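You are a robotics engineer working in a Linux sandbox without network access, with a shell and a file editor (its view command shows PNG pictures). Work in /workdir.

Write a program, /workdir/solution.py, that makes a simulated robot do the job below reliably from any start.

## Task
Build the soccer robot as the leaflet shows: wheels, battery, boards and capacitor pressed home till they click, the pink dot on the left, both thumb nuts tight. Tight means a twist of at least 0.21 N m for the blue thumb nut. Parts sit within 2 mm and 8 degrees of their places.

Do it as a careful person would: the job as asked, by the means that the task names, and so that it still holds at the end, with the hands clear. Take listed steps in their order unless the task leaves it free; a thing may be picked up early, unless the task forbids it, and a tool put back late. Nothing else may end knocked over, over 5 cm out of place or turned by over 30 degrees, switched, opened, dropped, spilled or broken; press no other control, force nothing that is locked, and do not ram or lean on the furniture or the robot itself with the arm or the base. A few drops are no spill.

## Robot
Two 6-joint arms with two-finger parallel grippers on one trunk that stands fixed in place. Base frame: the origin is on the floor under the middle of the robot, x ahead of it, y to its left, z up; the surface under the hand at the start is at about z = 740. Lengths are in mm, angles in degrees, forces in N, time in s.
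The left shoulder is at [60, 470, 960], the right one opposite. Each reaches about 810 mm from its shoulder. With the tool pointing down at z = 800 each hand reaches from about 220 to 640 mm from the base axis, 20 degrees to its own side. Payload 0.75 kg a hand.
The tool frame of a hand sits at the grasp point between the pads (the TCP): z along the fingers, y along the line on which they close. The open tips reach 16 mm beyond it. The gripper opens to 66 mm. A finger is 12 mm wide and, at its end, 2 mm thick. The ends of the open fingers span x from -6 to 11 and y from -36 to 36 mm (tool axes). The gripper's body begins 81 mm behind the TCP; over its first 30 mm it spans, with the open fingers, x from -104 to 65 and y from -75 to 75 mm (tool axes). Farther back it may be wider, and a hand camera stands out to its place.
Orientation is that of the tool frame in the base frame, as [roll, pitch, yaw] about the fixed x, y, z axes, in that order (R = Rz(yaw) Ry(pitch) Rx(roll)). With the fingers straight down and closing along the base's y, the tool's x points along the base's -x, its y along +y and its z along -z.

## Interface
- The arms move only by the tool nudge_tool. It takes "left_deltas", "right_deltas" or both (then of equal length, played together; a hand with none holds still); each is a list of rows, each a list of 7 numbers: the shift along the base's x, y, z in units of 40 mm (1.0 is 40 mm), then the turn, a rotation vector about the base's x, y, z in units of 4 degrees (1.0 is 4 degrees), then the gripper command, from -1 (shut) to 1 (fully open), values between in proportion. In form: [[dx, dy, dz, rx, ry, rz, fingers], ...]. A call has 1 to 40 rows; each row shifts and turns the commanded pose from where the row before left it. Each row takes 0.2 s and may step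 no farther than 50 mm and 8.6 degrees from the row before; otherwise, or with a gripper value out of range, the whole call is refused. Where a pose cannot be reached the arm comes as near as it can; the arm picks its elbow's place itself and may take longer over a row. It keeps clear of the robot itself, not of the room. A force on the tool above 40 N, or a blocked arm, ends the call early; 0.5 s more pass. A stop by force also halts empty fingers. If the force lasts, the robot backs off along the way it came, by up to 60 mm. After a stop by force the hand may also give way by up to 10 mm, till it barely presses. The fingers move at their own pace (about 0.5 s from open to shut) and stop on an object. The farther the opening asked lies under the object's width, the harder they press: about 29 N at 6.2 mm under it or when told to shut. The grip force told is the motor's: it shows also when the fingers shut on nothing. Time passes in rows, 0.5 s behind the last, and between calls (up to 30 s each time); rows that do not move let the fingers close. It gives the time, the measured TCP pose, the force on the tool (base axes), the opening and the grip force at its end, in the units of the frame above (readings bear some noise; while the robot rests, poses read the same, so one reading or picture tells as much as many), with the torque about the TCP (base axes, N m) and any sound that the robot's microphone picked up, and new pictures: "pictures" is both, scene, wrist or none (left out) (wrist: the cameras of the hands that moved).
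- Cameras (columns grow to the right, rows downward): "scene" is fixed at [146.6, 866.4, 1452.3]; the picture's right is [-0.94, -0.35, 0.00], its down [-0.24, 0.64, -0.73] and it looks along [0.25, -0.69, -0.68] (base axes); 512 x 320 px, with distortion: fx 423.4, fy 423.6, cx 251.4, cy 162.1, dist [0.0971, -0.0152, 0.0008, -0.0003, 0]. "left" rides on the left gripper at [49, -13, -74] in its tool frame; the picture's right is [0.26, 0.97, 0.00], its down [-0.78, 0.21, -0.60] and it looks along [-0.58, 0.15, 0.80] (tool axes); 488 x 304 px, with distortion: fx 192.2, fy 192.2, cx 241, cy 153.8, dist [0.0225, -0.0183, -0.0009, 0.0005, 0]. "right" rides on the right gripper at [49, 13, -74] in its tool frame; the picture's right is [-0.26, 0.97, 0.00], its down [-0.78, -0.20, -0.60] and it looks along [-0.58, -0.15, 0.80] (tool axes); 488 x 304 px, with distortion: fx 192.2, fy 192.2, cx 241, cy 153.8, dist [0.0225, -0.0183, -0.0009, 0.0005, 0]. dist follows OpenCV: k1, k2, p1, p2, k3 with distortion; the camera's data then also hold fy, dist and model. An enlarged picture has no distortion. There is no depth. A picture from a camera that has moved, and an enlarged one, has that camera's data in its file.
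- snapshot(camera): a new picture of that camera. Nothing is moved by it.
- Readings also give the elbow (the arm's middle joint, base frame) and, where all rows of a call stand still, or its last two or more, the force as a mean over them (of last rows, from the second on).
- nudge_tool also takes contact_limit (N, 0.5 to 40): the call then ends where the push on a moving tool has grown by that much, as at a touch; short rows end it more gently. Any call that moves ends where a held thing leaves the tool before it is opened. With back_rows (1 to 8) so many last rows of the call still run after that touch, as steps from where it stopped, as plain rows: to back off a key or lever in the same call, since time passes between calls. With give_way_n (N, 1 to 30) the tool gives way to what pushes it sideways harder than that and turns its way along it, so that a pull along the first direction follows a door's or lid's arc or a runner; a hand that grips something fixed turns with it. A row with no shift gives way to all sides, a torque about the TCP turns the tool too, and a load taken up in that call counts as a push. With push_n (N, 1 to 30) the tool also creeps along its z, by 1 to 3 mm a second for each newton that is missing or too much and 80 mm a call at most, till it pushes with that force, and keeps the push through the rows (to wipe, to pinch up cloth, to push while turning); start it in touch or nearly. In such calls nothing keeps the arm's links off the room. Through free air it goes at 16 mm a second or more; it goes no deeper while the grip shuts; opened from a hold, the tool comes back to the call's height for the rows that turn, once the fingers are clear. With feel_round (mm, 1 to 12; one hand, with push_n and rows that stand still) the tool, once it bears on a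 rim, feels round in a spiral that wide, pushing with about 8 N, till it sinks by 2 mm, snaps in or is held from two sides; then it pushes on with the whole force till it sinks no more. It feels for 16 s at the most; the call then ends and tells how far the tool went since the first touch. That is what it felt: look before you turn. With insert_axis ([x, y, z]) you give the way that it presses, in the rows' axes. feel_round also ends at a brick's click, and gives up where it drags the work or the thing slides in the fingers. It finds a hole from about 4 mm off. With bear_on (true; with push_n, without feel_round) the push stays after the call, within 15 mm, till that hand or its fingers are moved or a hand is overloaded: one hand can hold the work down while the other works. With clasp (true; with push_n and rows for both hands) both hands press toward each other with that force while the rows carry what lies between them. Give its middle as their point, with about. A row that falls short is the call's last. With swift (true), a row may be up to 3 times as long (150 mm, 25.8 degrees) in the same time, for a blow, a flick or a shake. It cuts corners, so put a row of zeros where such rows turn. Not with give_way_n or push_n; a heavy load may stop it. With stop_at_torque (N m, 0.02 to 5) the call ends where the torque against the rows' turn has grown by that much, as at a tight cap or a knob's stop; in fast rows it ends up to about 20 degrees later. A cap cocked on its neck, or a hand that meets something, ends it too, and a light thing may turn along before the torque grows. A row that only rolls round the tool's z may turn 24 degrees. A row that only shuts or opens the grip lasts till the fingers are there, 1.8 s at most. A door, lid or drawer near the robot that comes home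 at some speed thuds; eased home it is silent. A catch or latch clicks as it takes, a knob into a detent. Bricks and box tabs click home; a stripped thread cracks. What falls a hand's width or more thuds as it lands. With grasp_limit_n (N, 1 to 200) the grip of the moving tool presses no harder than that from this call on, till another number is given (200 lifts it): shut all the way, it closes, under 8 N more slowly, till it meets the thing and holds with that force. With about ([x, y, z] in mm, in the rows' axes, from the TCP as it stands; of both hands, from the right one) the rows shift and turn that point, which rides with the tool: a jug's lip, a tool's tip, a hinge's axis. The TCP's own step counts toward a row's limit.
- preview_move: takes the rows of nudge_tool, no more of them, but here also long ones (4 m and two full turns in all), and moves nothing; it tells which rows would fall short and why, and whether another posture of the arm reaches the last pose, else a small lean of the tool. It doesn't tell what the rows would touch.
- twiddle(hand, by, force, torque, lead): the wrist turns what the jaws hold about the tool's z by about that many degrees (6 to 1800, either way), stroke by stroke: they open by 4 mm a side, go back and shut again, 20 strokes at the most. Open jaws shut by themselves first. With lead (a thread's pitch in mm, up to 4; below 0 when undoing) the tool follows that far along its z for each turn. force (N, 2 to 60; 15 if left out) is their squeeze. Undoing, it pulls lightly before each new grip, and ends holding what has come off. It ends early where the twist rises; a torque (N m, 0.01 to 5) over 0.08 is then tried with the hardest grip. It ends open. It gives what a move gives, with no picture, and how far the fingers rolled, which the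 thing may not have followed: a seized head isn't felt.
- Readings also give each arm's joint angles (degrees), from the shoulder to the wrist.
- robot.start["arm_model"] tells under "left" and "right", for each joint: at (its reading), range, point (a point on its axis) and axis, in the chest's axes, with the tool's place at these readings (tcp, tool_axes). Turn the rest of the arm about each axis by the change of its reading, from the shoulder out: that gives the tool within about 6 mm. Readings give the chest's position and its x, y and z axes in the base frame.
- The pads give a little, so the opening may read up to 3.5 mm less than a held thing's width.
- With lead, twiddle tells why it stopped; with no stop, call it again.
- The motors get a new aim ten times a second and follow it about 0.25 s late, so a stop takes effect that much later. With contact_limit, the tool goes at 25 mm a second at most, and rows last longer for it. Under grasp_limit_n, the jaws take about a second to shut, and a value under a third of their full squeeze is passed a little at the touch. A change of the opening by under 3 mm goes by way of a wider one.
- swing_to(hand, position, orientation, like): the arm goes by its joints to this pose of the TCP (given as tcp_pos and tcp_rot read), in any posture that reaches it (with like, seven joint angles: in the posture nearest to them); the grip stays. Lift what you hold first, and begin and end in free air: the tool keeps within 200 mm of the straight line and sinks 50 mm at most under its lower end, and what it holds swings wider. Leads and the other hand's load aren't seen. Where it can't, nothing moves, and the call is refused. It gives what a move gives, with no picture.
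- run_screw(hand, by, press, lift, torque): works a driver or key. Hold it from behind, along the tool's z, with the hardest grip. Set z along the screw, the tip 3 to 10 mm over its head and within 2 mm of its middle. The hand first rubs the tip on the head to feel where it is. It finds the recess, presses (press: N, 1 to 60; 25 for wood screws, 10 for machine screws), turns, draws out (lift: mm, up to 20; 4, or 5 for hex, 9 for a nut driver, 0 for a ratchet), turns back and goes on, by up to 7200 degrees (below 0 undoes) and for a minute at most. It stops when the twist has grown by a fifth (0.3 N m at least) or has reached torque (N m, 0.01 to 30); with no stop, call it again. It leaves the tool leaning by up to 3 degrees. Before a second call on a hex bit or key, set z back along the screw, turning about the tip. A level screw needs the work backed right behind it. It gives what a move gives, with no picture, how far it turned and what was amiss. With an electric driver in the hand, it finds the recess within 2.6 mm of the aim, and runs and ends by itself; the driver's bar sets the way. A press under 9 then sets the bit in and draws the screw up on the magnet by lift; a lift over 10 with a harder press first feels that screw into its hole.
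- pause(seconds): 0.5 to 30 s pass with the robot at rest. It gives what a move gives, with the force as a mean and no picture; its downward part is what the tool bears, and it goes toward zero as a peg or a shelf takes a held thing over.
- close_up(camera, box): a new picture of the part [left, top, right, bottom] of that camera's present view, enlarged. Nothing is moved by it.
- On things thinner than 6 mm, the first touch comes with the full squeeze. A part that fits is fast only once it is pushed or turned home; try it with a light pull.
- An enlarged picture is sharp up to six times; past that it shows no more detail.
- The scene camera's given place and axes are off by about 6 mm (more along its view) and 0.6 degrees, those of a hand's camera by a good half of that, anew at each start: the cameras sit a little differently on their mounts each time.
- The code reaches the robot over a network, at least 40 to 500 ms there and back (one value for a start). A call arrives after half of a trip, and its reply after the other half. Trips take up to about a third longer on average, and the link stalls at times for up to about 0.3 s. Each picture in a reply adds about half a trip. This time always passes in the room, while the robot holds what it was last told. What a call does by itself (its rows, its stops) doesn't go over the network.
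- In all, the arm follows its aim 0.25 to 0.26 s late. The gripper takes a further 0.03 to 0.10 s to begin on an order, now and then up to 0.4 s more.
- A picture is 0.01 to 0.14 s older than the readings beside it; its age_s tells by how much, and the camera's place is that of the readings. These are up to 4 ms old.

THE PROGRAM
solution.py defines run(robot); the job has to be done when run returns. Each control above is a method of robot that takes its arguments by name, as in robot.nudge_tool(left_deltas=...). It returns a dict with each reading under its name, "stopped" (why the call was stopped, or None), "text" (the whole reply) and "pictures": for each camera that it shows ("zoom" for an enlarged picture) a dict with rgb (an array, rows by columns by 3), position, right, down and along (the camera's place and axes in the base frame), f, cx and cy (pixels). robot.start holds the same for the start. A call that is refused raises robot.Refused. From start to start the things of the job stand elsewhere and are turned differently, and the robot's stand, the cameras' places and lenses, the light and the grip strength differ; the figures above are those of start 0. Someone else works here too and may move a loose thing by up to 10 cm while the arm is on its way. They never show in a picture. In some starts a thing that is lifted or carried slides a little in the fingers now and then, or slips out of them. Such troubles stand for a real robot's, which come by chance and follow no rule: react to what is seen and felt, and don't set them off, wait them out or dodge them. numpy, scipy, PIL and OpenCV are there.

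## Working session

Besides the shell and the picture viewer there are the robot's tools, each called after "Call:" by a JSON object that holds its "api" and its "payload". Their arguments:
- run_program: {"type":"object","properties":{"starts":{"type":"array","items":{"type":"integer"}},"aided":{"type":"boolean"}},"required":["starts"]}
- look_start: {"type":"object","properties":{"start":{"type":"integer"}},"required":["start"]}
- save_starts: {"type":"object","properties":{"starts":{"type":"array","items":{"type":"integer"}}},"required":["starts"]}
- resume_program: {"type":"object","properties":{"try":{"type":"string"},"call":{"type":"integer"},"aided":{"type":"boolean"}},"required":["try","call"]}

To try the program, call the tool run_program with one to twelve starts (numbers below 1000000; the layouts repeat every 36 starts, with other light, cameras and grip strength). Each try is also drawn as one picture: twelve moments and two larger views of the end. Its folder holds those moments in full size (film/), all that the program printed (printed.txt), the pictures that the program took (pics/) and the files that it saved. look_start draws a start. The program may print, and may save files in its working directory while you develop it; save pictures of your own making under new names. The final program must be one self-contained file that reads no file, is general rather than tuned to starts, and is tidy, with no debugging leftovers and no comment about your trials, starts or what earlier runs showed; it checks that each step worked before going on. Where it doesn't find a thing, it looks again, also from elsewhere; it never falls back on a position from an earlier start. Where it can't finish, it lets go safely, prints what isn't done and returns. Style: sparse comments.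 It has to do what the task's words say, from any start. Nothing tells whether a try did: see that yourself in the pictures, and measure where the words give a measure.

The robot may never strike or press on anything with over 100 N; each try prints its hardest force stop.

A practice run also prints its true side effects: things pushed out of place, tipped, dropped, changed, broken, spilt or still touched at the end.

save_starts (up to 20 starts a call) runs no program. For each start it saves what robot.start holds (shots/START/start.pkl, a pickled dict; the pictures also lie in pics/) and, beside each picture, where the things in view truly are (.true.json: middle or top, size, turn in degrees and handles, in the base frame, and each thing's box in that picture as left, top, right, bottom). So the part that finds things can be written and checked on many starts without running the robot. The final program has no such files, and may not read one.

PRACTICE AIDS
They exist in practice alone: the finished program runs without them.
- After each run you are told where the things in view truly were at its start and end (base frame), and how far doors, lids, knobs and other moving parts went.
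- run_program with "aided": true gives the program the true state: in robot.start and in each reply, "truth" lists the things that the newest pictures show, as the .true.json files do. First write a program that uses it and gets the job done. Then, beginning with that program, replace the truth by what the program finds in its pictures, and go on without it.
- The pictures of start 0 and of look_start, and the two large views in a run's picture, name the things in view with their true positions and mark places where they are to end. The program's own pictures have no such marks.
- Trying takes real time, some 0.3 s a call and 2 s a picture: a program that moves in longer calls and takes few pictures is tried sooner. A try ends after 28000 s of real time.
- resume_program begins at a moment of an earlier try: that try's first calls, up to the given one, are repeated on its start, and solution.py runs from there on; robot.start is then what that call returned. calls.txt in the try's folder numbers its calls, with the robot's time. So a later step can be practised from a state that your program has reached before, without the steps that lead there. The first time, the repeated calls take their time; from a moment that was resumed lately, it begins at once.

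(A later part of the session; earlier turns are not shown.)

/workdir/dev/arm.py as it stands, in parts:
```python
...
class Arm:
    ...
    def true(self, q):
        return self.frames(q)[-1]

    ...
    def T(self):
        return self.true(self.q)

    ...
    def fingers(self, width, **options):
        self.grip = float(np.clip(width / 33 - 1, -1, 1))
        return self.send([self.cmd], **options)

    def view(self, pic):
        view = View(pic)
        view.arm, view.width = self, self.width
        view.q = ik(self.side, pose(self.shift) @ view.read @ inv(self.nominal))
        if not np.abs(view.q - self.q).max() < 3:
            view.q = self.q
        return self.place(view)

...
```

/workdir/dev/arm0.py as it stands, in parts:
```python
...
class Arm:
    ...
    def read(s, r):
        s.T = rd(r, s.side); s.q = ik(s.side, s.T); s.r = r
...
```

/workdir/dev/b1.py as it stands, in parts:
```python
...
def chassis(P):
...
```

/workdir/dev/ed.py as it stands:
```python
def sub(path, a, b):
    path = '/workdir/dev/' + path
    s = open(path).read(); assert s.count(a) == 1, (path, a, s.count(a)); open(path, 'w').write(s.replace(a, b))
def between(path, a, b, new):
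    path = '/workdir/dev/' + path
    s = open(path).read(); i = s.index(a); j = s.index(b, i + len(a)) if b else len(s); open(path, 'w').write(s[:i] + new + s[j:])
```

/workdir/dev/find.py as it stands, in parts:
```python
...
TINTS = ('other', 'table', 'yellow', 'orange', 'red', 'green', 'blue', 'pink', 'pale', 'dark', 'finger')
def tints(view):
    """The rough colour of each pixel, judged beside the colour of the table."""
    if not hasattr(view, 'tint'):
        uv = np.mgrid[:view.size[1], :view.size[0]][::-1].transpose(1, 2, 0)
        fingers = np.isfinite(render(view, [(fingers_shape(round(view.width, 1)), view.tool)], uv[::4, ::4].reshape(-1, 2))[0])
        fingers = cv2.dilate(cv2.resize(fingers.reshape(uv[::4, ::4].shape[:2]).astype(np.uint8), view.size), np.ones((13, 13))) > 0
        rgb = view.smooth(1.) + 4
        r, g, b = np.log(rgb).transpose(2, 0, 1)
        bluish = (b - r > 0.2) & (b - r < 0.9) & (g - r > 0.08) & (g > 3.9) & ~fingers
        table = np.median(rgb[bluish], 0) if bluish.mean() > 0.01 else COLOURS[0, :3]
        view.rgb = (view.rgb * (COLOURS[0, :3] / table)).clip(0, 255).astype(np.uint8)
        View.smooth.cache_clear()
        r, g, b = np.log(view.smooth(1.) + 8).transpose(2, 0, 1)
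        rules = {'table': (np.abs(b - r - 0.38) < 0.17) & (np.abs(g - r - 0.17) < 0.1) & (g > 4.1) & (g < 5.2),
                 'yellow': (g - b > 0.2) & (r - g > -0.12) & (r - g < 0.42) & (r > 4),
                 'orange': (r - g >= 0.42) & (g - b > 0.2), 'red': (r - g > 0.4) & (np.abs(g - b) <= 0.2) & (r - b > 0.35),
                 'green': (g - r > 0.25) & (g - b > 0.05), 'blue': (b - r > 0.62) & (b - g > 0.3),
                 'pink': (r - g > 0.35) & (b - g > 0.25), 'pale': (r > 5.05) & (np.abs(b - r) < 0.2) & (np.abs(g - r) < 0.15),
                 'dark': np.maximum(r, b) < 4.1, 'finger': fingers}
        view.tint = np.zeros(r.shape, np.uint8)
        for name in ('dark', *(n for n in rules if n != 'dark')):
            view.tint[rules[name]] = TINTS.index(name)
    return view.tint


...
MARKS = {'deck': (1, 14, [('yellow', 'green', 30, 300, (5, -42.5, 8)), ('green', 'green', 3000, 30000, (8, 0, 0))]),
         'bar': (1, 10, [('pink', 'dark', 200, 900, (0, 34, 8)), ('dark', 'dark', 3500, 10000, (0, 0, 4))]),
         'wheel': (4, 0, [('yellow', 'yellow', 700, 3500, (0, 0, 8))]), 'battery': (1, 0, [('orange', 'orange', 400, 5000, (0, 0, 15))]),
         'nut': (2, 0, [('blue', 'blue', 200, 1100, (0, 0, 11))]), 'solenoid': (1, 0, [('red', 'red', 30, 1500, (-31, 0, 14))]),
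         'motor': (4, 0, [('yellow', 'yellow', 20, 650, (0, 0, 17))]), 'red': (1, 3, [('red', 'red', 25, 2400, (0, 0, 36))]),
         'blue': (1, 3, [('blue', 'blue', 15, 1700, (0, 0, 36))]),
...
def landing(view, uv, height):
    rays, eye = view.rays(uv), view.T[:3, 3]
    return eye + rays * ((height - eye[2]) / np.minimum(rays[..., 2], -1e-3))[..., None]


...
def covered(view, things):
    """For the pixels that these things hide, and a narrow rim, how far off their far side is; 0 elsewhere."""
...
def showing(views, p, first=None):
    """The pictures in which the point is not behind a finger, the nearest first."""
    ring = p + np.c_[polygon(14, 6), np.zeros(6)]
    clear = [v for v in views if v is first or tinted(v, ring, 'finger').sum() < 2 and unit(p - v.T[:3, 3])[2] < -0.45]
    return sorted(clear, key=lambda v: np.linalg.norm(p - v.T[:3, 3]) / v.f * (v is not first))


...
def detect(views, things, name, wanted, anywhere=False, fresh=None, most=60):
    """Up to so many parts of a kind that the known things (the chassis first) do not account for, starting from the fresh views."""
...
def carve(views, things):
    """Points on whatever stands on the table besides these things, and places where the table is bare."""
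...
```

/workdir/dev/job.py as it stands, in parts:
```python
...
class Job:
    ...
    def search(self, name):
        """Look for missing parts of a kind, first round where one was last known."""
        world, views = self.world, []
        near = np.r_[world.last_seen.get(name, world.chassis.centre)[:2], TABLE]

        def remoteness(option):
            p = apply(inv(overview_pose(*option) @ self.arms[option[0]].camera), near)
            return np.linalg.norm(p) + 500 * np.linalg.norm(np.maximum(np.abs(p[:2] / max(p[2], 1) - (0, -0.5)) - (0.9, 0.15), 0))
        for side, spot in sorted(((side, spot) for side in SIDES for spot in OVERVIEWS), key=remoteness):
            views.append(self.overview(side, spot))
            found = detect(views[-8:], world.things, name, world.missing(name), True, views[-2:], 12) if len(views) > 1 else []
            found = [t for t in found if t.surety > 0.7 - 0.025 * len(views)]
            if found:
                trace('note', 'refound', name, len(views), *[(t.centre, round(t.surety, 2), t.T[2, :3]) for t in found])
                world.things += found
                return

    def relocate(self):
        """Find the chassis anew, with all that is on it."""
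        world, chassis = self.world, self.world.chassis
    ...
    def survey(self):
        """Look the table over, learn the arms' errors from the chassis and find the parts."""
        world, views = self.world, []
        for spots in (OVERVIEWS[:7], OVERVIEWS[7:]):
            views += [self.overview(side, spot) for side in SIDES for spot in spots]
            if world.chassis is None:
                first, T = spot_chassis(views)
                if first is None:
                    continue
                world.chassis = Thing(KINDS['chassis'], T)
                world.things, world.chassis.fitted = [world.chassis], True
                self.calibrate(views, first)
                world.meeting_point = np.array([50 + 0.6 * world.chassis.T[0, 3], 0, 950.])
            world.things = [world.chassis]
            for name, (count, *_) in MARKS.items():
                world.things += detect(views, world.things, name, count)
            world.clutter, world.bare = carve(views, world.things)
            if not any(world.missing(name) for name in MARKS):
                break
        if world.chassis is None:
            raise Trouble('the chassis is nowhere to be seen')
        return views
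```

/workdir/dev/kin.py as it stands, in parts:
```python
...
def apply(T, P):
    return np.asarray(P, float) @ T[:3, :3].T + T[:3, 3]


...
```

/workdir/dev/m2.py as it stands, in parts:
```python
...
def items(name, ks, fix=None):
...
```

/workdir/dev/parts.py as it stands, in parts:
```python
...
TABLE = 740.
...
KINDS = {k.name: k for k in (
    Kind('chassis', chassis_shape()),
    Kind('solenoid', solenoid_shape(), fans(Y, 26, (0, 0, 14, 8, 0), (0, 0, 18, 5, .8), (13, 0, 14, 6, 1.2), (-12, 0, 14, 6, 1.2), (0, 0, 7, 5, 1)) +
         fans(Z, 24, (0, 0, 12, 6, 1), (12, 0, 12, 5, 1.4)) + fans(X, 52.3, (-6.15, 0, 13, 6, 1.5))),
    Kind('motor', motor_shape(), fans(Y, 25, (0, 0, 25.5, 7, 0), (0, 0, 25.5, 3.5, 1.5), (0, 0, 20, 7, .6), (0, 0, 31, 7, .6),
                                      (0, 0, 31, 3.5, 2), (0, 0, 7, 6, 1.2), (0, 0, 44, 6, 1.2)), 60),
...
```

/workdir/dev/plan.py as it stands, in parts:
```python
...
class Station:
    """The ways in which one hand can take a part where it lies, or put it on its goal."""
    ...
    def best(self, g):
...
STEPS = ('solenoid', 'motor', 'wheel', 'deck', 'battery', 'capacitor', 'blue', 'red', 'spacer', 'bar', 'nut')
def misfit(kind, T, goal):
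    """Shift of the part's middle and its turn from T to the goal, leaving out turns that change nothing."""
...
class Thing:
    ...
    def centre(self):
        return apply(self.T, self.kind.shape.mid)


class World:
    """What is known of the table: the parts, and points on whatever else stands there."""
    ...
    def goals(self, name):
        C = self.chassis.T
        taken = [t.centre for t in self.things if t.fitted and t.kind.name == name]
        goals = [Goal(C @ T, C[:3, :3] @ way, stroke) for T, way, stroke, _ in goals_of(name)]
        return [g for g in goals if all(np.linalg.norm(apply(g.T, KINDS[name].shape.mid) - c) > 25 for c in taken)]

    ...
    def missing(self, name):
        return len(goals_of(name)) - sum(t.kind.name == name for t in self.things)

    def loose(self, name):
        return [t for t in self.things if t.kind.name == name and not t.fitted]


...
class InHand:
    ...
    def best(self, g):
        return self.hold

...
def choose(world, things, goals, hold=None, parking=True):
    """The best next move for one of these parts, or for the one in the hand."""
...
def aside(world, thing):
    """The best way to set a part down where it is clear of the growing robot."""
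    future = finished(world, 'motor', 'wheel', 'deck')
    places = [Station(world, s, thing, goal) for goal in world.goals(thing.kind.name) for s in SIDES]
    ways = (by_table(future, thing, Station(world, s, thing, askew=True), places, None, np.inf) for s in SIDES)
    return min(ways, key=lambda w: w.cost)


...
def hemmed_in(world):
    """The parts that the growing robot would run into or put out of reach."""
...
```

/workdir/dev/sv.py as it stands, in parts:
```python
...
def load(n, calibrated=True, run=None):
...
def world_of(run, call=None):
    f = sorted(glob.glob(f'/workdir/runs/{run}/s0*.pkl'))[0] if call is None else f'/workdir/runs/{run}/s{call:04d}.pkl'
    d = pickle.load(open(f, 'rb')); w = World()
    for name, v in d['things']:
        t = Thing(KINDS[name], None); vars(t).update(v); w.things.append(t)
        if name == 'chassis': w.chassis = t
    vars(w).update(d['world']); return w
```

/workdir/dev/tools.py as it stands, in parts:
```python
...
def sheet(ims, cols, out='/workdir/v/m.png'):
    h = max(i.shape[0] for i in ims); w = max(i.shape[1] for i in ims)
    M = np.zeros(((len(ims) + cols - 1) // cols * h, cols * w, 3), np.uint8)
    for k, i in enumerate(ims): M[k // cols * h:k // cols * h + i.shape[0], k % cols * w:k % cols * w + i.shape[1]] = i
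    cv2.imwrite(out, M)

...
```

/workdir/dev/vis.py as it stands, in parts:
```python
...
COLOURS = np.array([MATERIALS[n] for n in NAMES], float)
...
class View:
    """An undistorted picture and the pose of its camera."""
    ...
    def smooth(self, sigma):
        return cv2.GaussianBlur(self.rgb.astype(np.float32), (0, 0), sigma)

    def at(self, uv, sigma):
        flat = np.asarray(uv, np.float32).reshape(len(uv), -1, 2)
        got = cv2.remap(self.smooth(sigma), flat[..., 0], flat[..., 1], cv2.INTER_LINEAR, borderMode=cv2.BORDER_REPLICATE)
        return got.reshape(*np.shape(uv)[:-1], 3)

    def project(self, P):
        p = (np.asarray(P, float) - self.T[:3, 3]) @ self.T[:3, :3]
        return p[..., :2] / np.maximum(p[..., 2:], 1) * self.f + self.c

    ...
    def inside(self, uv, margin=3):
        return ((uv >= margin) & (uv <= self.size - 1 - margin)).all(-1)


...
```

View /workdir/v/m.png

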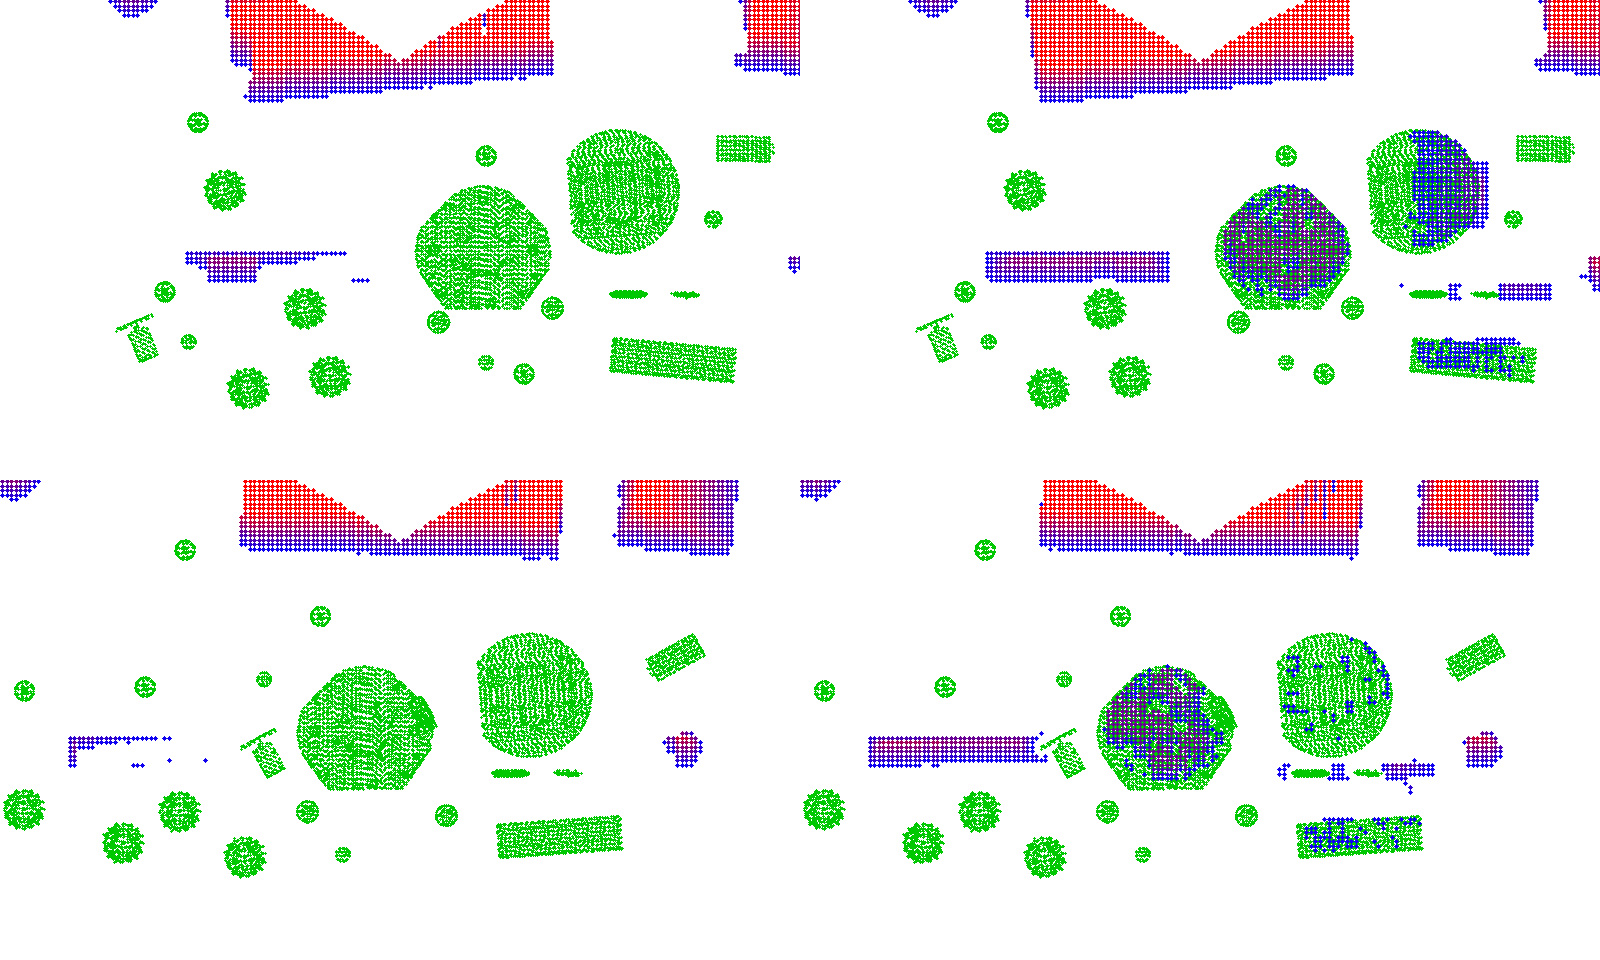

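```bash
cd /workdir; cat > dev/dry.py <<'E'
exec(open('/workdir/dev/sv.py').read())
def dry(n, run, names=STEPS):
    views, C = load(n, run=run); w = world_of(f'{run}_start{n}')
    for t in w.things: t.failed = []
    if run == '042': w.clutter, w.bare = carve(views, w.things)
    else:
        w.things = [w.chassis]
        for name, (count, *_) in MARKS.items(): w.things += detect(views, w.things, name, count)
        w.clutter, w.bare = carve(views, w.things)
    pickle.dump(w.__dict__ | dict(things=[(t.kind.name, t.T, t.fitted) for t in w.things], chassis=None), open(f'/workdir/v/w{n % 36}.pkl', 'wb'))
def wload(k):
    d = pickle.load(open(f'/workdir/v/w{k}.pkl', 'rb')); w = World(); vars(w).update(d); w.things = [Thing(KINDS[n], T) for n, T, f in d['things']]
    w.chassis = w.things[0]; w.chassis.fitted = True
    w.meeting_point = np.array([50 + 0.6 * w.chassis.T[0, 3], 0, 950.]); return w
def play(k, last='nut'):
    w = wload(k); out = []; t0 = time.process_time()
    for t in hemmed_in(w):
        way = aside(w, t); out.append('aside-%s(%.0f)' % (t.kind.name, way.cost))
        if way.thing: t.T = way.goal.T
    for name in STEPS:
        while w.goals(name) and w.loose(name):
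            s = ''; hold = None; thing = None
            for it in range(8):
                way = choose(w, [thing] if hold else w.loose(name), w.goals(name), hold)
                if not way.thing: s += 'FAIL'; thing = thing or w.loose(name)[0]; thing.T, thing.fitted = w.goals(name)[0].T, True; break
                thing = way.thing
                if not hold:
                    s += '%s%.0f' % (way.hold.side[0].upper(), way.cost); hold = way.hold
                    if way.goal and not way.goal.final: s += 'p'; thing.T = way.goal.T; hold = None
                elif way.taker: s += 'h'; hold = way.taker
                elif not way.goal.final: s += 'p'; thing.T = way.goal.T; hold = None
                else:
                    place = min((Station(w, hold.side, thing, way.goal, hold, askew).best(0) for askew in (False, True)), key=lambda h: h.cost)
                    up = misfit(thing.kind, way.goal.T, place.part)
                    s += '/%.0f' % place.cost + ('^%.0f' % up[2] if up[2] > 1 else '') + ('t%d' % np.degrees(np.arccos(-(place.part @ hold.grip)[2, 2])) if name == 'motor' else '')
                    thing.T, thing.fitted = way.goal.T, True; break
            else: s += 'LOOP'; thing.T, thing.fitted = w.goals(name)[0].T, True
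            out.append(name[:3] + ':' + s)
        if name == last: break
    print(k, w.chassis.T[:2, 3].round(), ' '.join(out), 'cpu %.0f' % (time.process_time() - t0), flush=True)
if __name__ == '__main__':
    if sys.argv[1] == 'prep':
        for n in map(int, sys.argv[3:]): dry(n, sys.argv[2])
    else:
        for k in map(int, sys.argv[2:]): play(k, sys.argv[1])
E
(./py dev/dry.py prep 042 37 39 40 41 42; ./py dev/dry.py nut 1 3 4 5 6) > v/a.txt 2>&1 & (./py dev/dry.py prep 042 43 44 45 46 47; ./py dev/dry.py nut 7 8 9 10 11) > v/b.txt 2>&1; wait; cat v/a.txt v/b.txt
```

```text
1 [499.  45.] sol:L5pL0/0 mot:L10pL1/1t11 mot:L10pL1/1t11 mot:R12h/2t32 mot:L10/6^6t34 whe:L4/1 whe:L6/2 whe:L9pR5/3 whe:L10h/4 dec:R8h/1 bat:R4pL0/0 cap:R1/1 blu:R5/1 red:R11h/1 spa:L0/0 spa:R0/0 bar:R2/1 nut:L0/0 nut:R0/0 cpu 57
3 [497.  39.] sol:L0/0 mot:L10h/1t15 mot:L10pL1/1t12 mot:L14pL6/2t32 mot:L19h/10^12t41 whe:L4/1 whe:L7/3 whe:L9h/4 whe:L10h/5 dec:R10h/2 bat:R4pL0/0 cap:R1/1 blu:R4/3 red:R11h/1 spa:L0/0 spa:L1/1 bar:R2/1 nut:L0/0 nut:R0/0 cpu 80
4 [451.  47.] aside-capacitor(inf) sol:L1/1 mot:L10/3t30 mot:L10h/3t12 mot:L9h/2t23 mot:L11pL2/2t23 whe:L4/1 whe:L8/3 whe:L10pR5/3 whe:L10h/4 dec:R4/0 bat:R1/0 cap:FAIL blu:R1/1 red:R4/3 spa:L0/0 spa:L0/0 bar:R1/0 nut:L0/0 nut:R0/0 cpu 77
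5 [555.  96.] aside-spacer(4) sol:L16pL0/0 mot:L9/2t30 mot:L10pL1/1t12 mot:L14pL5/3t30 mot:L12/8^9t41 whe:L4/1 whe:L11pR6/4 whe:L17hh/3 whe:FAIL dec:R8h/0 bat:R11pL1/0 cap:R7h/0 blu:R11h/2 red:R11h/1 spa:L0/0 spa:L1/1 bar:L6/1 nut:L0/0 nut:L1/1 cpu 37
6 [546.  41.] sol:L1/1 mot:L9/2t30 mot:L11h/2t23 mot:L19pL10/10^9t41 mot:L20pL10/5t40 whe:L4/1 whe:L11pR6/4 whe:L13h/6 whe:L17hh/3 dec:R9h/1 bat:R15pL1/1 cap:R1/1 blu:R19h/10 red:R11h/1 spa:L1/0 spa:R1/1 bar:R6/2 nut:L0/0 nut:L1/1 cpu 88
7 [504.  45.] sol:L7pL0/0 mot:L1/1t12 mot:L10pL1/1t12 mot:L13pL6/2t32 mot:L13/6^3t34 whe:L4/1 whe:L6/2 whe:L10h/4 whe:L10h/4 dec:R8h/0 bat:R4pL0/0 cap:R1/1 blu:R6/2 red:R11h/1 spa:L0/0 spa:R1/0 bar:R2/1 nut:L0/0 nut:R0/0 cpu 68
8 [ 452. -111.] sol:L4pR0/0 mot:L6h/1t12 mot:L9h/1t15 mot:L7h/1t12 mot:R11pR2/2t15 whe:L4/3 whe:R5/3 whe:R6/2 whe:L8/4 dec:R1/0 bat:R0/0 cap:R0/0 blu:R1/0 red:R0/0 spa:R0/0 spa:L1/0 bar:R0/0 nut:R0/0 nut:R1/1 cpu 67
9 [458.  90.] aside-spacer(4) sol:R8pL0/0 mot:L8/2t29 mot:L10pL1/1t12 mot:L10pL1/1t12 mot:R9h/1t15 whe:L4/1 whe:L5/2 whe:L7/2 whe:L12h/4 dec:R8h/1 bat:R4pL0/0 cap:R2/2 blu:R4/4 red:L2/1 spa:L0/0 spa:L0/0 bar:L1/1 nut:L0/0 nut:L0/0 cpu 38
10 [449. -13.] sol:L4pR0/0 mot:L6h/1t11 mot:L9h/1t11 mot:L9h/2t23 mot:R12h/2t32 whe:L4/3 whe:L9h/4 whe:L9h/4 whe:L22hh/6 dec:R2/0 bat:R0/0 cap:R0/0 blu:R1/0 red:R1/0 spa:L0/0 spa:L1/1 bar:R1/0 nut:L0/0 nut:R1/0 cpu 69
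11 [448. -12.] aside-spacer(4) sol:L1/0 mot:L6h/1t12 mot:L6h/1t11 mot:L7h/2t23 mot:L14h/7^6t41 whe:L4/1 whe:R5/3 whe:L6/1 whe:L10h/4 dec:R2/0 bat:R0/0 cap:R0/0 blu:R1/0 red:R1/0 spa:R0/0 spa:L0/0 bar:R1/0 nut:R0/0 nut:L0/0 cpu 85
```

```bash
cd /workdir; for s in 37 39 40 41 42 43 44 45 46 47; do grep THINGS runs/042_start$s/log.txt | grep -o "capacitor [^ ]*" | tr '\n' ' '; python3 - <<E
import json,glob
f=glob.glob('/workdir/shots/%d/pics/*scene*.true.json'%($s-36))
d=json.load(open(f[0]))
d=d if isinstance(d,list) else d.get('things',d)
print([(t['name'][:12],t.get('centre') or t.get('middle')) for t in d if 'capac' in t['name']])
E
done; grep THINGS runs/042_start40/log.txt; grep HEMMED runs/042_start40/log.txt
```

```text
capacitor 69@447,-286,766 []
capacitor 58@431,-316,764 []
capacitor 52@477,-30,752 [('black capaci', [368.0, -281.0, 762.0])]
capacitor 74@433,-256,751 []
capacitor 71@645,-350,763 []
capacitor 60@479,-295,762 []
capacitor 62@497,-417,762 []
capacitor 69@329,-324,765 []
capacitor 58@517,-343,764 []
capacitor 70@527,-386,762 []
222 THINGS chassis 100@459,46,819 deck 86@503,-181,765 bar 95@314,-213,754 wheel 93@305,369,747 wheel 93@347,294,747 wheel 92@350,501,747 wheel 92@287,206,747 battery 83@552,-365,753 nut 83@342,-61,747 nut 78@347,123,747 solenoid 73@422,177,752 motor 88@608,105,774 motor 84@696,286,773 motor 82@508,500,774 motor 73@513,339,774 red 83@397,-147,768 blue 81@398,-223,767 spacer 84@290,76,760 spacer 77@524,180,760 capacitor 52@477,-30,752 clutter 5522
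222 HEMMED ('capacitor', array([477.1, -30.6, 752.4]))
```

```bash
cd /workdir; cat > dev/x3.py <<'E'
exec(open('/workdir/dev/sv.py').read())
def trace(tag, *a):
    if tag == 'seed': print('   ', a[1].round(), '%.2f %.1f' % (a[2], a[3]))
n = int(sys.argv[1]); p = np.array(eval(sys.argv[2]))
views, C = load(n, run='042'); w = world_of(f'042_start{n}')
things = [t for t in w.things if t.kind.name != 'capacitor']
f = detect(views, things, 'capacitor', 1); print([(t.centre, t.surety, t.T[2, :3]) for t in f])
ims = []
for v in showing(views, p)[:8]:
    uv = v.project(p); im = cv2.getRectSubPix(v.rgb[..., ::-1].copy(), (120, 120), tuple(map(float, uv)))
    ims.append(cv2.resize((255 * (im / 255.) ** .7).astype(np.uint8), None, fx=2.5, fy=2.5, interpolation=cv2.INTER_CUBIC))
sheet(ims, 4, sys.argv[3])
E
./py dev/x3.py 40 "(370,-275,762)" v/a.png | tail -32 & ./py dev/x3.py 41 "(433,-256,755)" v/b.png > v/b.txt; wait; tail -12 v/b.txt; ./py -c "
import cv2,numpy as np
a,b=cv2.imread('v/a.png'),cv2.imread('v/b.png'); w=max(a.shape[1],b.shape[1])
cv2.imwrite('v/m.png',np.vstack([np.pad(i,((0,0),(0,w-i.shape[1]),(0,0))) for i in (a,b)]))"
```

```text
    [498. 117. 760.] 0.45 2.5
    [440. 132. 760.] 0.45 2.5
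    [756. 131. 760.] 0.00 0.0
    [ 833. -299.  760.] 0.00 0.0
    [777. 164. 760.] 0.00 0.0
    [426. 230. 760.] 0.00 0.0
    [ 719. -155.  760.] 0.42 -0.4
    [517. -92. 760.] 0.00 0.0
    [436. -39. 760.] 0.54 11.4
    [756. -98. 760.] 0.00 0.0
    [ 708. -141.  760.] 0.45 1.9
    [ 752. -132.  760.] 0.00 0.0
    [ 716. -167.  760.] 0.52 8.4
    [ 374. -276.  760.] 0.00 0.0
    [ 707. -183.  760.] 0.51 7.4
    [425. 288. 760.] 0.00 0.0
    [769. 130. 760.] 0.00 0.0
    [ 712. -174.  760.] 0.42 -0.5
    [ 748. -181.  760.] 0.00 0.0
    [ 741. -199.  760.] 0.00 0.0
    [425. 347. 760.] 0.00 0.0
    [768. 219. 760.] 0.00 0.0
    [ 709. -272.  760.] 0.00 0.0
    [ 752. -276.  760.] 0.00 0.0
    [515. -85. 760.] 0.00 0.0
    [424. 405. 760.] 0.00 0.0
    [724. -78. 760.] 0.46 3.1
    [ 369. -283.  760.] 0.48 6.7
    [ 681. -163.  760.] 0.37 -8.9
    [416. 345. 760.] 0.47 5.0
    [ 727. -193.  760.] 0.44 1.1
[(array([424.15, -28.77, 753.5 ]), np.float64(0.5438775510204081), array([-1.,  0., -0.]))]
    [ 436. -254.  760.] 0.75 48.5
[(array([ 433.43, -256.12,  751.13]), np.float64(0.747030186893251), array([-1.  , -0.  ,  0.01]))]
```

View /workdir/v/m.png

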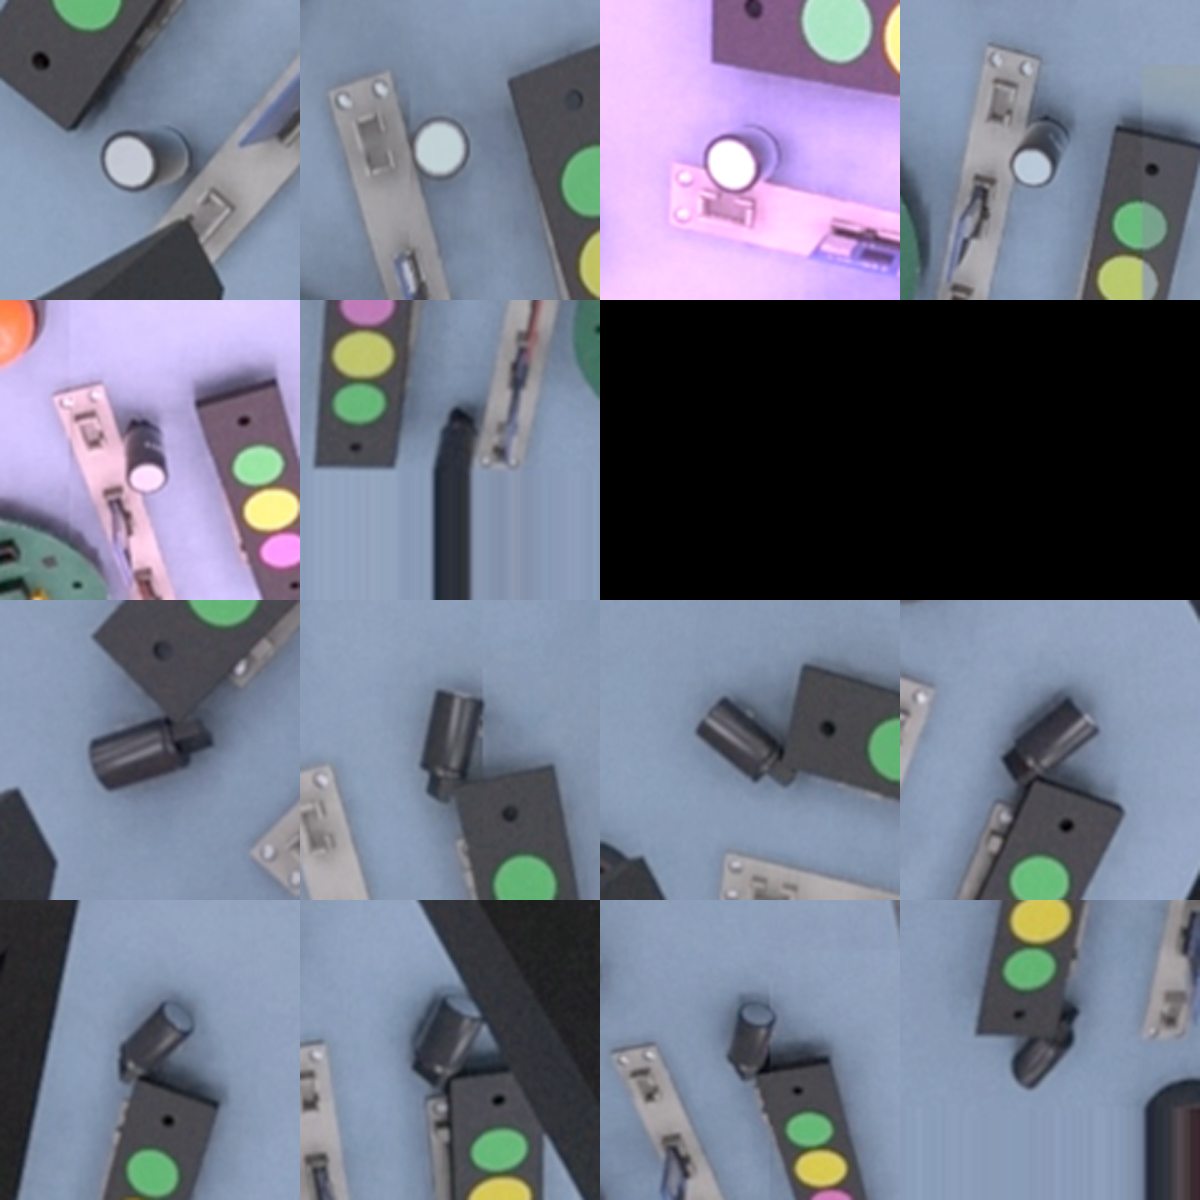

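```bash
cd /workdir; sed -n '/^class View/,/^def render/p' dev/vis.py | head -90; grep -n "def joined" -A14 dev/*.py | head -20; cat > dev/x3.py <<'E'
exec(open('/workdir/dev/sv.py').read())
for n in (37, 39, 40, 41, 42, 43, 44, 45, 46, 47):
    views, C = load(n, run='042'); w = world_of(f'042_start{n}')
    P = np.c_[w.bare, np.full(len(w.bare), TABLE)]; s = ''
    for v in views:
        uv = v.project(P); k = v.inside(uv, 3); c = np.median(v.rgb[uv[k, 1].astype(int), uv[k, 0].astype(int)], 0)
        off = np.abs(np.log(c / COLOURS[0, :3])).max()
        s += ' %.2f' % off
    print(n, s)
views, C = load(40, run='042')
sheet([cv2.resize(v.rgb[..., ::-1], None, fx=.4, fy=.4, interpolation=cv2.INTER_AREA) for v in views], 4)
E
./py dev/x3.py
```

```text
class View:
    """An undistorted picture and the pose of its camera."""

    def __init__(self, pic, T=None):
        self.f, self.c = float(pic['f']), np.array([pic['cx'], pic['cy']], float)
        rgb = np.ascontiguousarray(pic['rgb'])
        if pic.get('dist') is not None:
            K = np.array([[self.f, 0, self.c[0]], [0, self.f, self.c[1]], [0, 0, 1]])
            maps = cv2.initUndistortRectifyMap(K, np.asarray(pic['dist'], float), None, K, rgb.shape[1::-1], cv2.CV_32FC1)
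            rgb = cv2.remap(rgb, *maps, cv2.INTER_CUBIC, borderMode=cv2.BORDER_REPLICATE)
        self.rgb = rgb
        self.size = np.array(rgb.shape[1::-1])
        u, _, v = np.linalg.svd(np.array([pic['right'], pic['down'], pic['along']], float).T)
        self.read = pose(pic['position'], u @ v)
        self.T = self.read if T is None else T
        self.on_table = True

    @lru_cache(16)
    def smooth(self, sigma):
        return cv2.GaussianBlur(self.rgb.astype(np.float32), (0, 0), sigma)

    def at(self, uv, sigma):
        flat = np.asarray(uv, np.float32).reshape(len(uv), -1, 2)
        got = cv2.remap(self.smooth(sigma), flat[..., 0], flat[..., 1], cv2.INTER_LINEAR, borderMode=cv2.BORDER_REPLICATE)
        return got.reshape(*np.shape(uv)[:-1], 3)

    def project(self, P):
        p = (np.asarray(P, float) - self.T[:3, 3]) @ self.T[:3, :3]
        return p[..., :2] / np.maximum(p[..., 2:], 1) * self.f + self.c

    def rays(self, uv):
        xy = (np.asarray(uv, float) - self.c) / self.f
        return unit(np.concatenate([xy, np.ones_like(xy[..., :1])], -1)) @ self.T[:3, :3].T

    def inside(self, uv, margin=3):
        return ((uv >= margin) & (uv <= self.size - 1 - margin)).all(-1)


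def joined(a, b, axis):
    """Two neighbouring pictures as one, with their exposures evened out along the seam."""
    last, first = a.take((-2, -1), axis).sum((axis, 2)) + 9., b.take((0, 1), axis).sum((axis, 2)) + 9.
    gain = np.sqrt(np.median((last / first)[last >= np.median(last)]))
    return np.concatenate([a / gain, b * gain], axis)


def render(view, things, uv):
dev/vis.py:187:def joined(a, b, axis):
dev/vis.py-188-    """Two neighbouring pictures as one, with their exposures evened out along the seam."""
dev/vis.py-189-    last, first = a.take((-2, -1), axis).sum((axis, 2)) + 9., b.take((0, 1), axis).sum((axis, 2)) + 9.
dev/vis.py-190-    gain = np.sqrt(np.median((last / first)[last >= np.median(last)]))
dev/vis.py-191-    return np.concatenate([a / gain, b * gain], axis)
dev/vis.py-192-
dev/vis.py-193-
dev/vis.py-194-def render(view, things, uv):
dev/vis.py-195-    """Depth, material, normal and index of the thing seen at each pixel."""
dev/vis.py-196-    rays, eye = view.rays(uv), view.T[:3, 3]
dev/vis.py-197-    depth, mat, who = np.full(len(uv), np.inf), np.zeros(len(uv), int), np.full(len(uv), -1)
dev/vis.py-198-    normal = np.tile(Z, (len(uv), 1))
dev/vis.py-199-    for i, (shape, T) in enumerate(things):
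dev/vis.py-200-        d, m, n = shape.cast((eye - T[:3, 3]) @ T[:3, :3], rays @ T[:3, :3])
dev/vis.py-201-        k = d < depth
37  0.08 0.09 0.05 0.05 0.08 0.09 0.03 0.04 0.08 0.05 0.03 0.07 0.12 0.04
39  0.06 0.06 0.04 0.02 0.09 0.07 0.05 0.04 0.04 0.04 0.02 0.07 0.09 0.03 0.05 0.13 0.12 0.10 0.02 0.10 0.16 0.07
40  0.04 0.05 0.03 0.04 0.05 0.07 0.02 0.58 0.21 0.31 0.66 0.30 0.53 0.29
41  0.07 0.08 0.05 0.04 0.05 0.09 0.04 0.03 0.04 0.03 0.02 0.06 0.12 0.03
42  0.09 0.08 0.05 0.04 0.07 0.11 0.05 0.03 0.03 0.02 0.01 0.07 0.11 0.03
43  0.05 0.07 0.05 0.04 0.07 0.12 0.05 0.06 0.07 0.05 0.04 0.07 0.17 0.05
44  0.07 0.08 0.03 0.05 0.08 0.15 0.02 0.02 0.05 0.02 0.01 0.07 0.08 0.01
45  0.05 0.09 0.04 0.04 0.07 0.13 0.01 0.05 0.07 0.05 0.03 0.06 0.32 0.01
46  0.07 0.08 0.03 0.05 0.08 0.17 0.02 0.03 0.06 0.02 0.01 0.04 0.10 0.02
47  0.07 0.07 0.07 0.07 0.09 0.11 0.04 0.01 0.05 0.05 0.02 0.06 0.12 0.01
```

View /workdir/v/m.png

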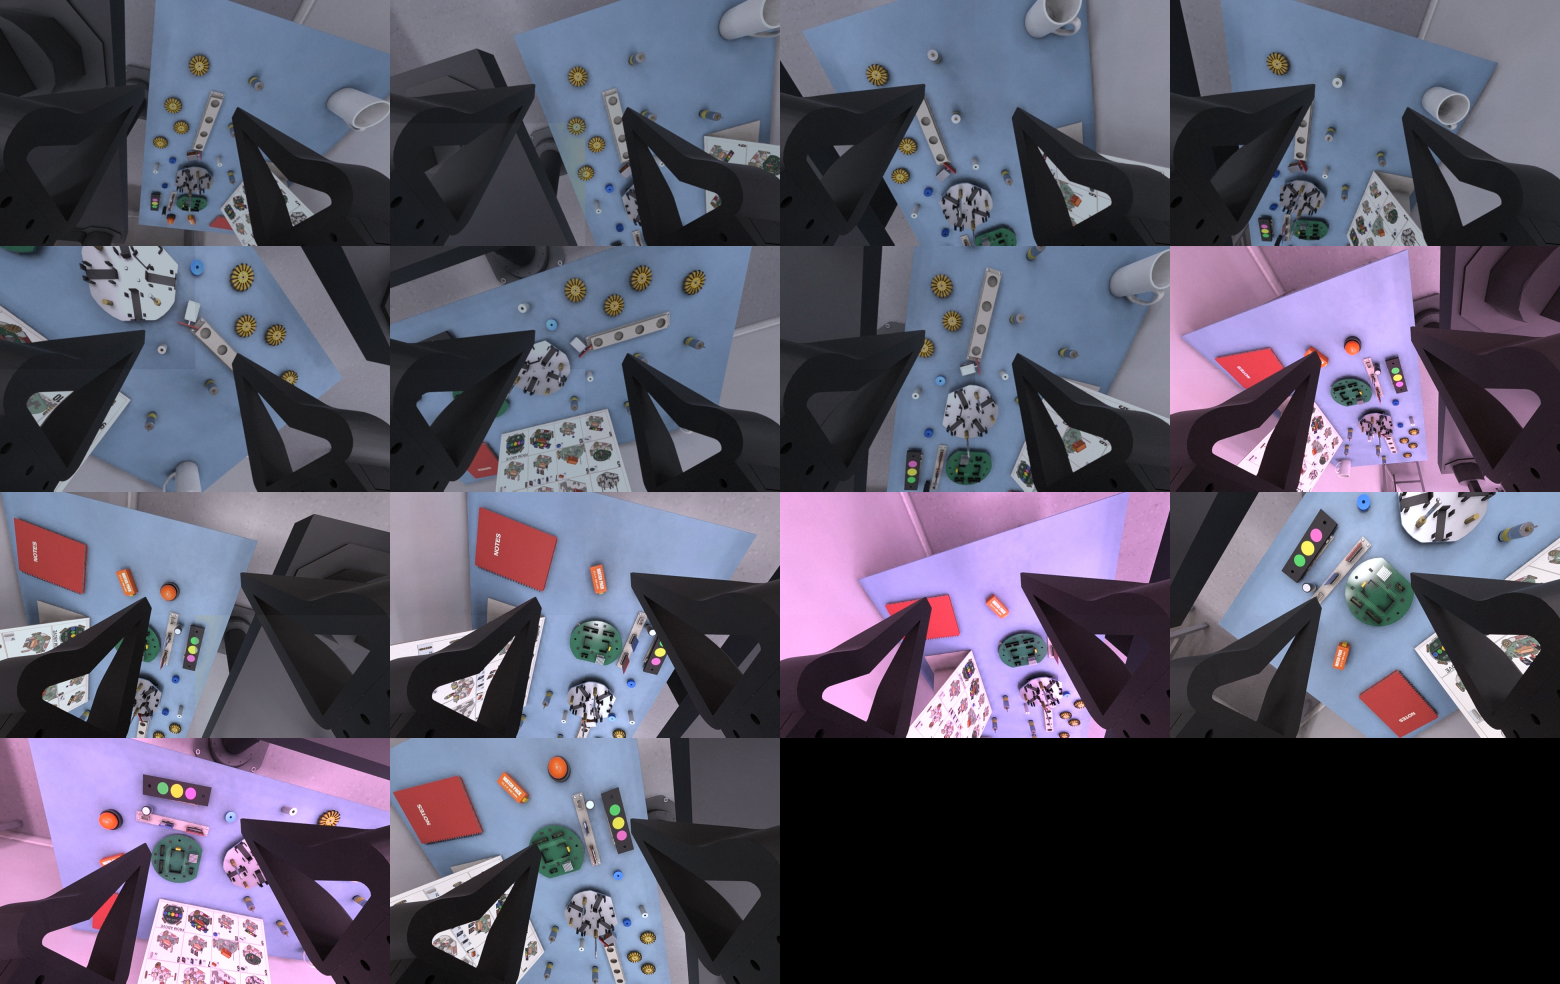

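```bash
cd /workdir; cat > dev/x.py <<'E'
from ed import *
between('find.py', "        rgb = view.smooth(1.) + 4\n", "        View.smooth.cache_clear()", '''        x, y, _ = landing(view, uv[::4, ::4], TABLE).transpose(2, 0, 1)
        top = view.smooth(1.)[::4, ::4][(np.abs(x - 470) < 170) & (np.abs(y) < 480) & ~fingers[::4, ::4]] + 4
        top = top[top[:, 1] > 0.6 * np.percentile(top[:, 1], 60)] if len(top) > 300 else COLOURS[:1, :3]
        blueness = top[:, 2] / top[:, 0]
        table = np.median(top[np.abs(np.log(blueness / np.percentile(blueness, 75))) < 0.08], 0)
        view.rgb = (view.rgb * (COLOURS[0, :3] / table)).clip(0, 255).astype(np.uint8)
''')
sub('job.py', '''                world.things += found
                return
''', '''                world.things += found
                taken = cKDTree(np.vstack([apply(t.T, t.kind.points) for t in found]))
                world.clutter = world.clutter[taken.query(world.clutter)[0] > 10]
                return
''')
sub('job.py', "if not any(world.missing(name) for name in MARKS):", "if not any(world.missing(name) for name in MARKS) and min(t.surety for t in world.things) > 0.57:")
E
cd dev; python3 x.py; cd ..; cat > dev/x3.py <<'E'
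exec(open('/workdir/dev/sv.py').read())
for n in map(int, sys.argv[1:]):
    run = '042' if n > 35 else '030'
    views, C = load(n, run=run); w = world_of(f'{run}_start{n}')
    things = [w.chassis]
    for name, (count, *_) in MARKS.items(): things += detect(views, things, name, count)
    w.clutter, w.bare = carve(views, things)
    P = np.c_[w.bare, np.full(len(w.bare), TABLE)]; s = []
    for v in views:
        uv = v.project(P); k = v.inside(uv, 3); x, y = uv[k].astype(int).T; k = v.tint[y, x] != TINTS.index('finger'); c = np.median(v.rgb[y[k], x[k]], 0)
        s.append(np.abs(np.log(c / COLOURS[0, :3])).max())
    print(n, len(views), 'worst %.2f' % max(s), len(things), ' '.join('%s%d' % (t.kind.name[:2], 100 * t.surety) for t in things[1:]), things[-1].centre.round(), len(w.clutter), flush=True)
    if n > 35: pickle.dump(w.__dict__ | dict(things=[(t.kind.name, t.T, t.fitted) for t in things], chassis=None), open(f'/workdir/v/w{n % 36}.pkl', 'wb'))
E
./py dev/x3.py 37 39 40 41 42 2 > v/a.txt 2>&1 & ./py dev/x3.py 43 44 45 46 47 4 > v/b.txt 2>&1; wait; cat v/a.txt v/b.txt
```

```text
37 14 worst 0.08 19 de88 ba96 wh95 wh95 wh95 wh79 ba82 nu87 nu77 so70 mo86 mo80 mo79 mo73 bl82 sp84 sp82 ca72 [ 447. -286.  766.] 4308
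39 22 worst 0.12 19 de88 ba92 wh95 wh95 wh93 wh93 ba81 nu84 nu78 so73 mo88 mo82 mo74 mo73 bl74 sp87 sp76 ca60 [ 432. -316.  765.] 4883
40 14 worst 0.08 19 de86 ba95 wh93 wh93 wh92 wh92 ba83 nu82 nu77 so69 mo88 mo82 mo80 mo68 bl81 sp84 sp77 ca59 [ 373. -277.  763.] 7802
41 14 worst 0.09 20 de87 ba93 wh93 wh93 wh93 wh90 ba87 nu84 nu81 so69 mo84 mo79 mo75 mo75 re76 bl77 sp83 sp83 ca75 [ 433. -256.  751.] 4261
42 14 worst 0.11 20 de90 ba96 wh96 wh95 wh94 wh93 ba85 nu84 nu81 so80 mo86 mo85 mo83 mo80 re75 bl80 sp88 sp84 ca71 [ 645. -350.  764.] 5779
2 12 worst 0.08 19 de90 ba92 wh90 wh79 wh75 wh72 ba82 nu76 so80 mo85 mo75 mo72 mo70 re71 bl65 sp88 sp84 ca74 [ 364. -352.  752.] 8484
43 14 worst 0.10 19 de91 ba92 wh95 wh95 wh95 wh93 ba83 nu82 nu79 so84 mo85 mo84 mo78 mo78 bl80 sp87 sp86 ca66 [ 554. -181.  753.] 5281
44 14 worst 0.12 20 de89 ba96 wh93 wh92 wh92 wh90 ba81 nu80 nu79 so74 mo86 mo80 mo78 mo73 re80 bl75 sp88 sp80 ca61 [ 497. -418.  763.] 8591
45 14 worst 0.06 20 de87 ba96 wh94 wh93 wh93 wh92 ba78 nu83 nu76 so87 mo86 mo84 mo83 mo75 re78 bl84 sp82 sp77 ca68 [ 329. -324.  765.] 8961
46 14 worst 0.07 20 de87 ba95 wh95 wh94 wh93 wh93 ba80 nu79 nu74 so83 mo86 mo84 mo83 mo74 re83 bl79 sp86 sp84 ca59 [ 515. -343.  764.] 7657
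47 14 worst 0.09 19 de90 ba96 wh92 wh92 wh91 wh90 ba85 nu78 nu73 so78 mo85 mo80 mo69 mo65 bl81 sp85 sp77 ca72 [ 527. -387.  763.] 8471
4 12 worst 0.12 19 de88 ba80 wh90 wh89 wh87 wh76 ba70 nu71 nu62 so81 mo84 mo80 mo80 mo80 re57 bl71 sp81 sp76 [291.  76. 760.] 8184
```

```bash
cd /workdir; grep -ho "red [^ ]*" runs/042_start{37,39,40,43,47}/log.txt | grep @; cat > dev/x3.py <<'E'
exec(open('/workdir/dev/sv.py').read())
def trace(tag, *a):
    if tag == 'seed': print('   ', a[1].round(), '%.2f %.1f' % (a[2], a[3]), end='')
for n in map(int, sys.argv[1:]):
    views, C = load(n, run='042'); w = world_of(f'042_start{n}')
    things = [t for t in w.things if t.kind.name not in ('capacitor', 'red', 'blue', 'spacer')]
    f = detect(views, things, 'red', 1); print('\n', n, [(t.centre, t.surety, t.T[2, :3]) for t in f])
E
./py dev/x3.py 37 47 | cut -c1-900
```

```text
red 81@446,-147,768
red 71@439,-154,766
red 83@397,-147,768
red 77@449,-148,767
red 76@391,-204,766
    [ 478. -374.  760.] 0.45 3.0    [ 490. -364.  760.] 0.00 0.0    [ 471. -374.  760.] 0.00 0.0    [ 467. -383.  760.] 0.00 0.0    [ 480. -382.  760.] 0.00 0.0    [ 454. -361.  760.] 0.00 0.0    [ 469. -382.  760.] 0.00 0.0    [ 471. -375.  760.] 0.00 0.0    [ 722. -373.  760.] 0.00 0.0    [ 765. -295.  760.] 0.00 0.0
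 37 []
    [ 415. -436.  760.] 0.00 0.0    [ 419. -450.  760.] 0.39 -17.2    [ 413. -441.  760.] 0.00 0.0    [ 416. -431.  760.] 0.00 0.0    [ 410. -424.  760.] 0.00 0.0    [703.  19. 760.] 0.00 0.0    [703.  28. 760.] 0.39 -14.0    [ 676. -481.  760.] 0.00 0.0    [ 716. -113.  760.] 0.00 0.0    [720. -39. 760.] 0.37 -16.8    [719.  51. 760.] 0.47 8.3
 47 []
```

```bash
cd /workdir; cat > dev/x3.py <<'E'
exec(open('/workdir/dev/sv.py').read())
ims = []
for n in map(int, sys.argv[1:]):
    views, C = load(n, run='042'); w = world_of(f'042_start{n}')
    p = w.loose('red')[0].centre + 10 * Z
    things = [t for t in w.things if t.kind.name not in ('capacitor', 'red', 'blue', 'spacer')]
    for v in showing(views, p)[:6]:
        uv = tuple(map(float, v.project(p))); im = v.rgb[..., ::-1].copy(); m = tints(v) == TINTS.index('red'); h = covered(v, things) > 0
        a = cv2.getRectSubPix(im, (80, 80), uv); im[m] = (0, 255, 0); im[h] = im[h] // 2 + (100, 0, 0); b = cv2.getRectSubPix(im, (80, 80), uv)
        ims.append(cv2.resize(np.vstack([a, b]), None, fx=2.5, fy=2.5, interpolation=cv2.INTER_NEAREST))
        P = apply(w.loose('red')[0].T, [(k, y, z) for k in (.8,) for y in range(-20, 21, 4) for z in (14, 26, 44)]); print(np.percentile(v.at(v.project(P), 1.), 70, axis=0).round(), end=' ')
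    print()
sheet(ims, 6)
E
./py dev/x3.py 37 47
```

```text
[147. 122. 131.] [104.  70.  79.] [91. 62. 70.] [88. 58. 66.] [86. 65. 80.] [112.  89.  98.] 
[100.  74.  76.] [86. 58. 68.] [92. 69. 72.] [72. 45. 51.] [90. 61. 67.] [84. 67. 72.] 
```

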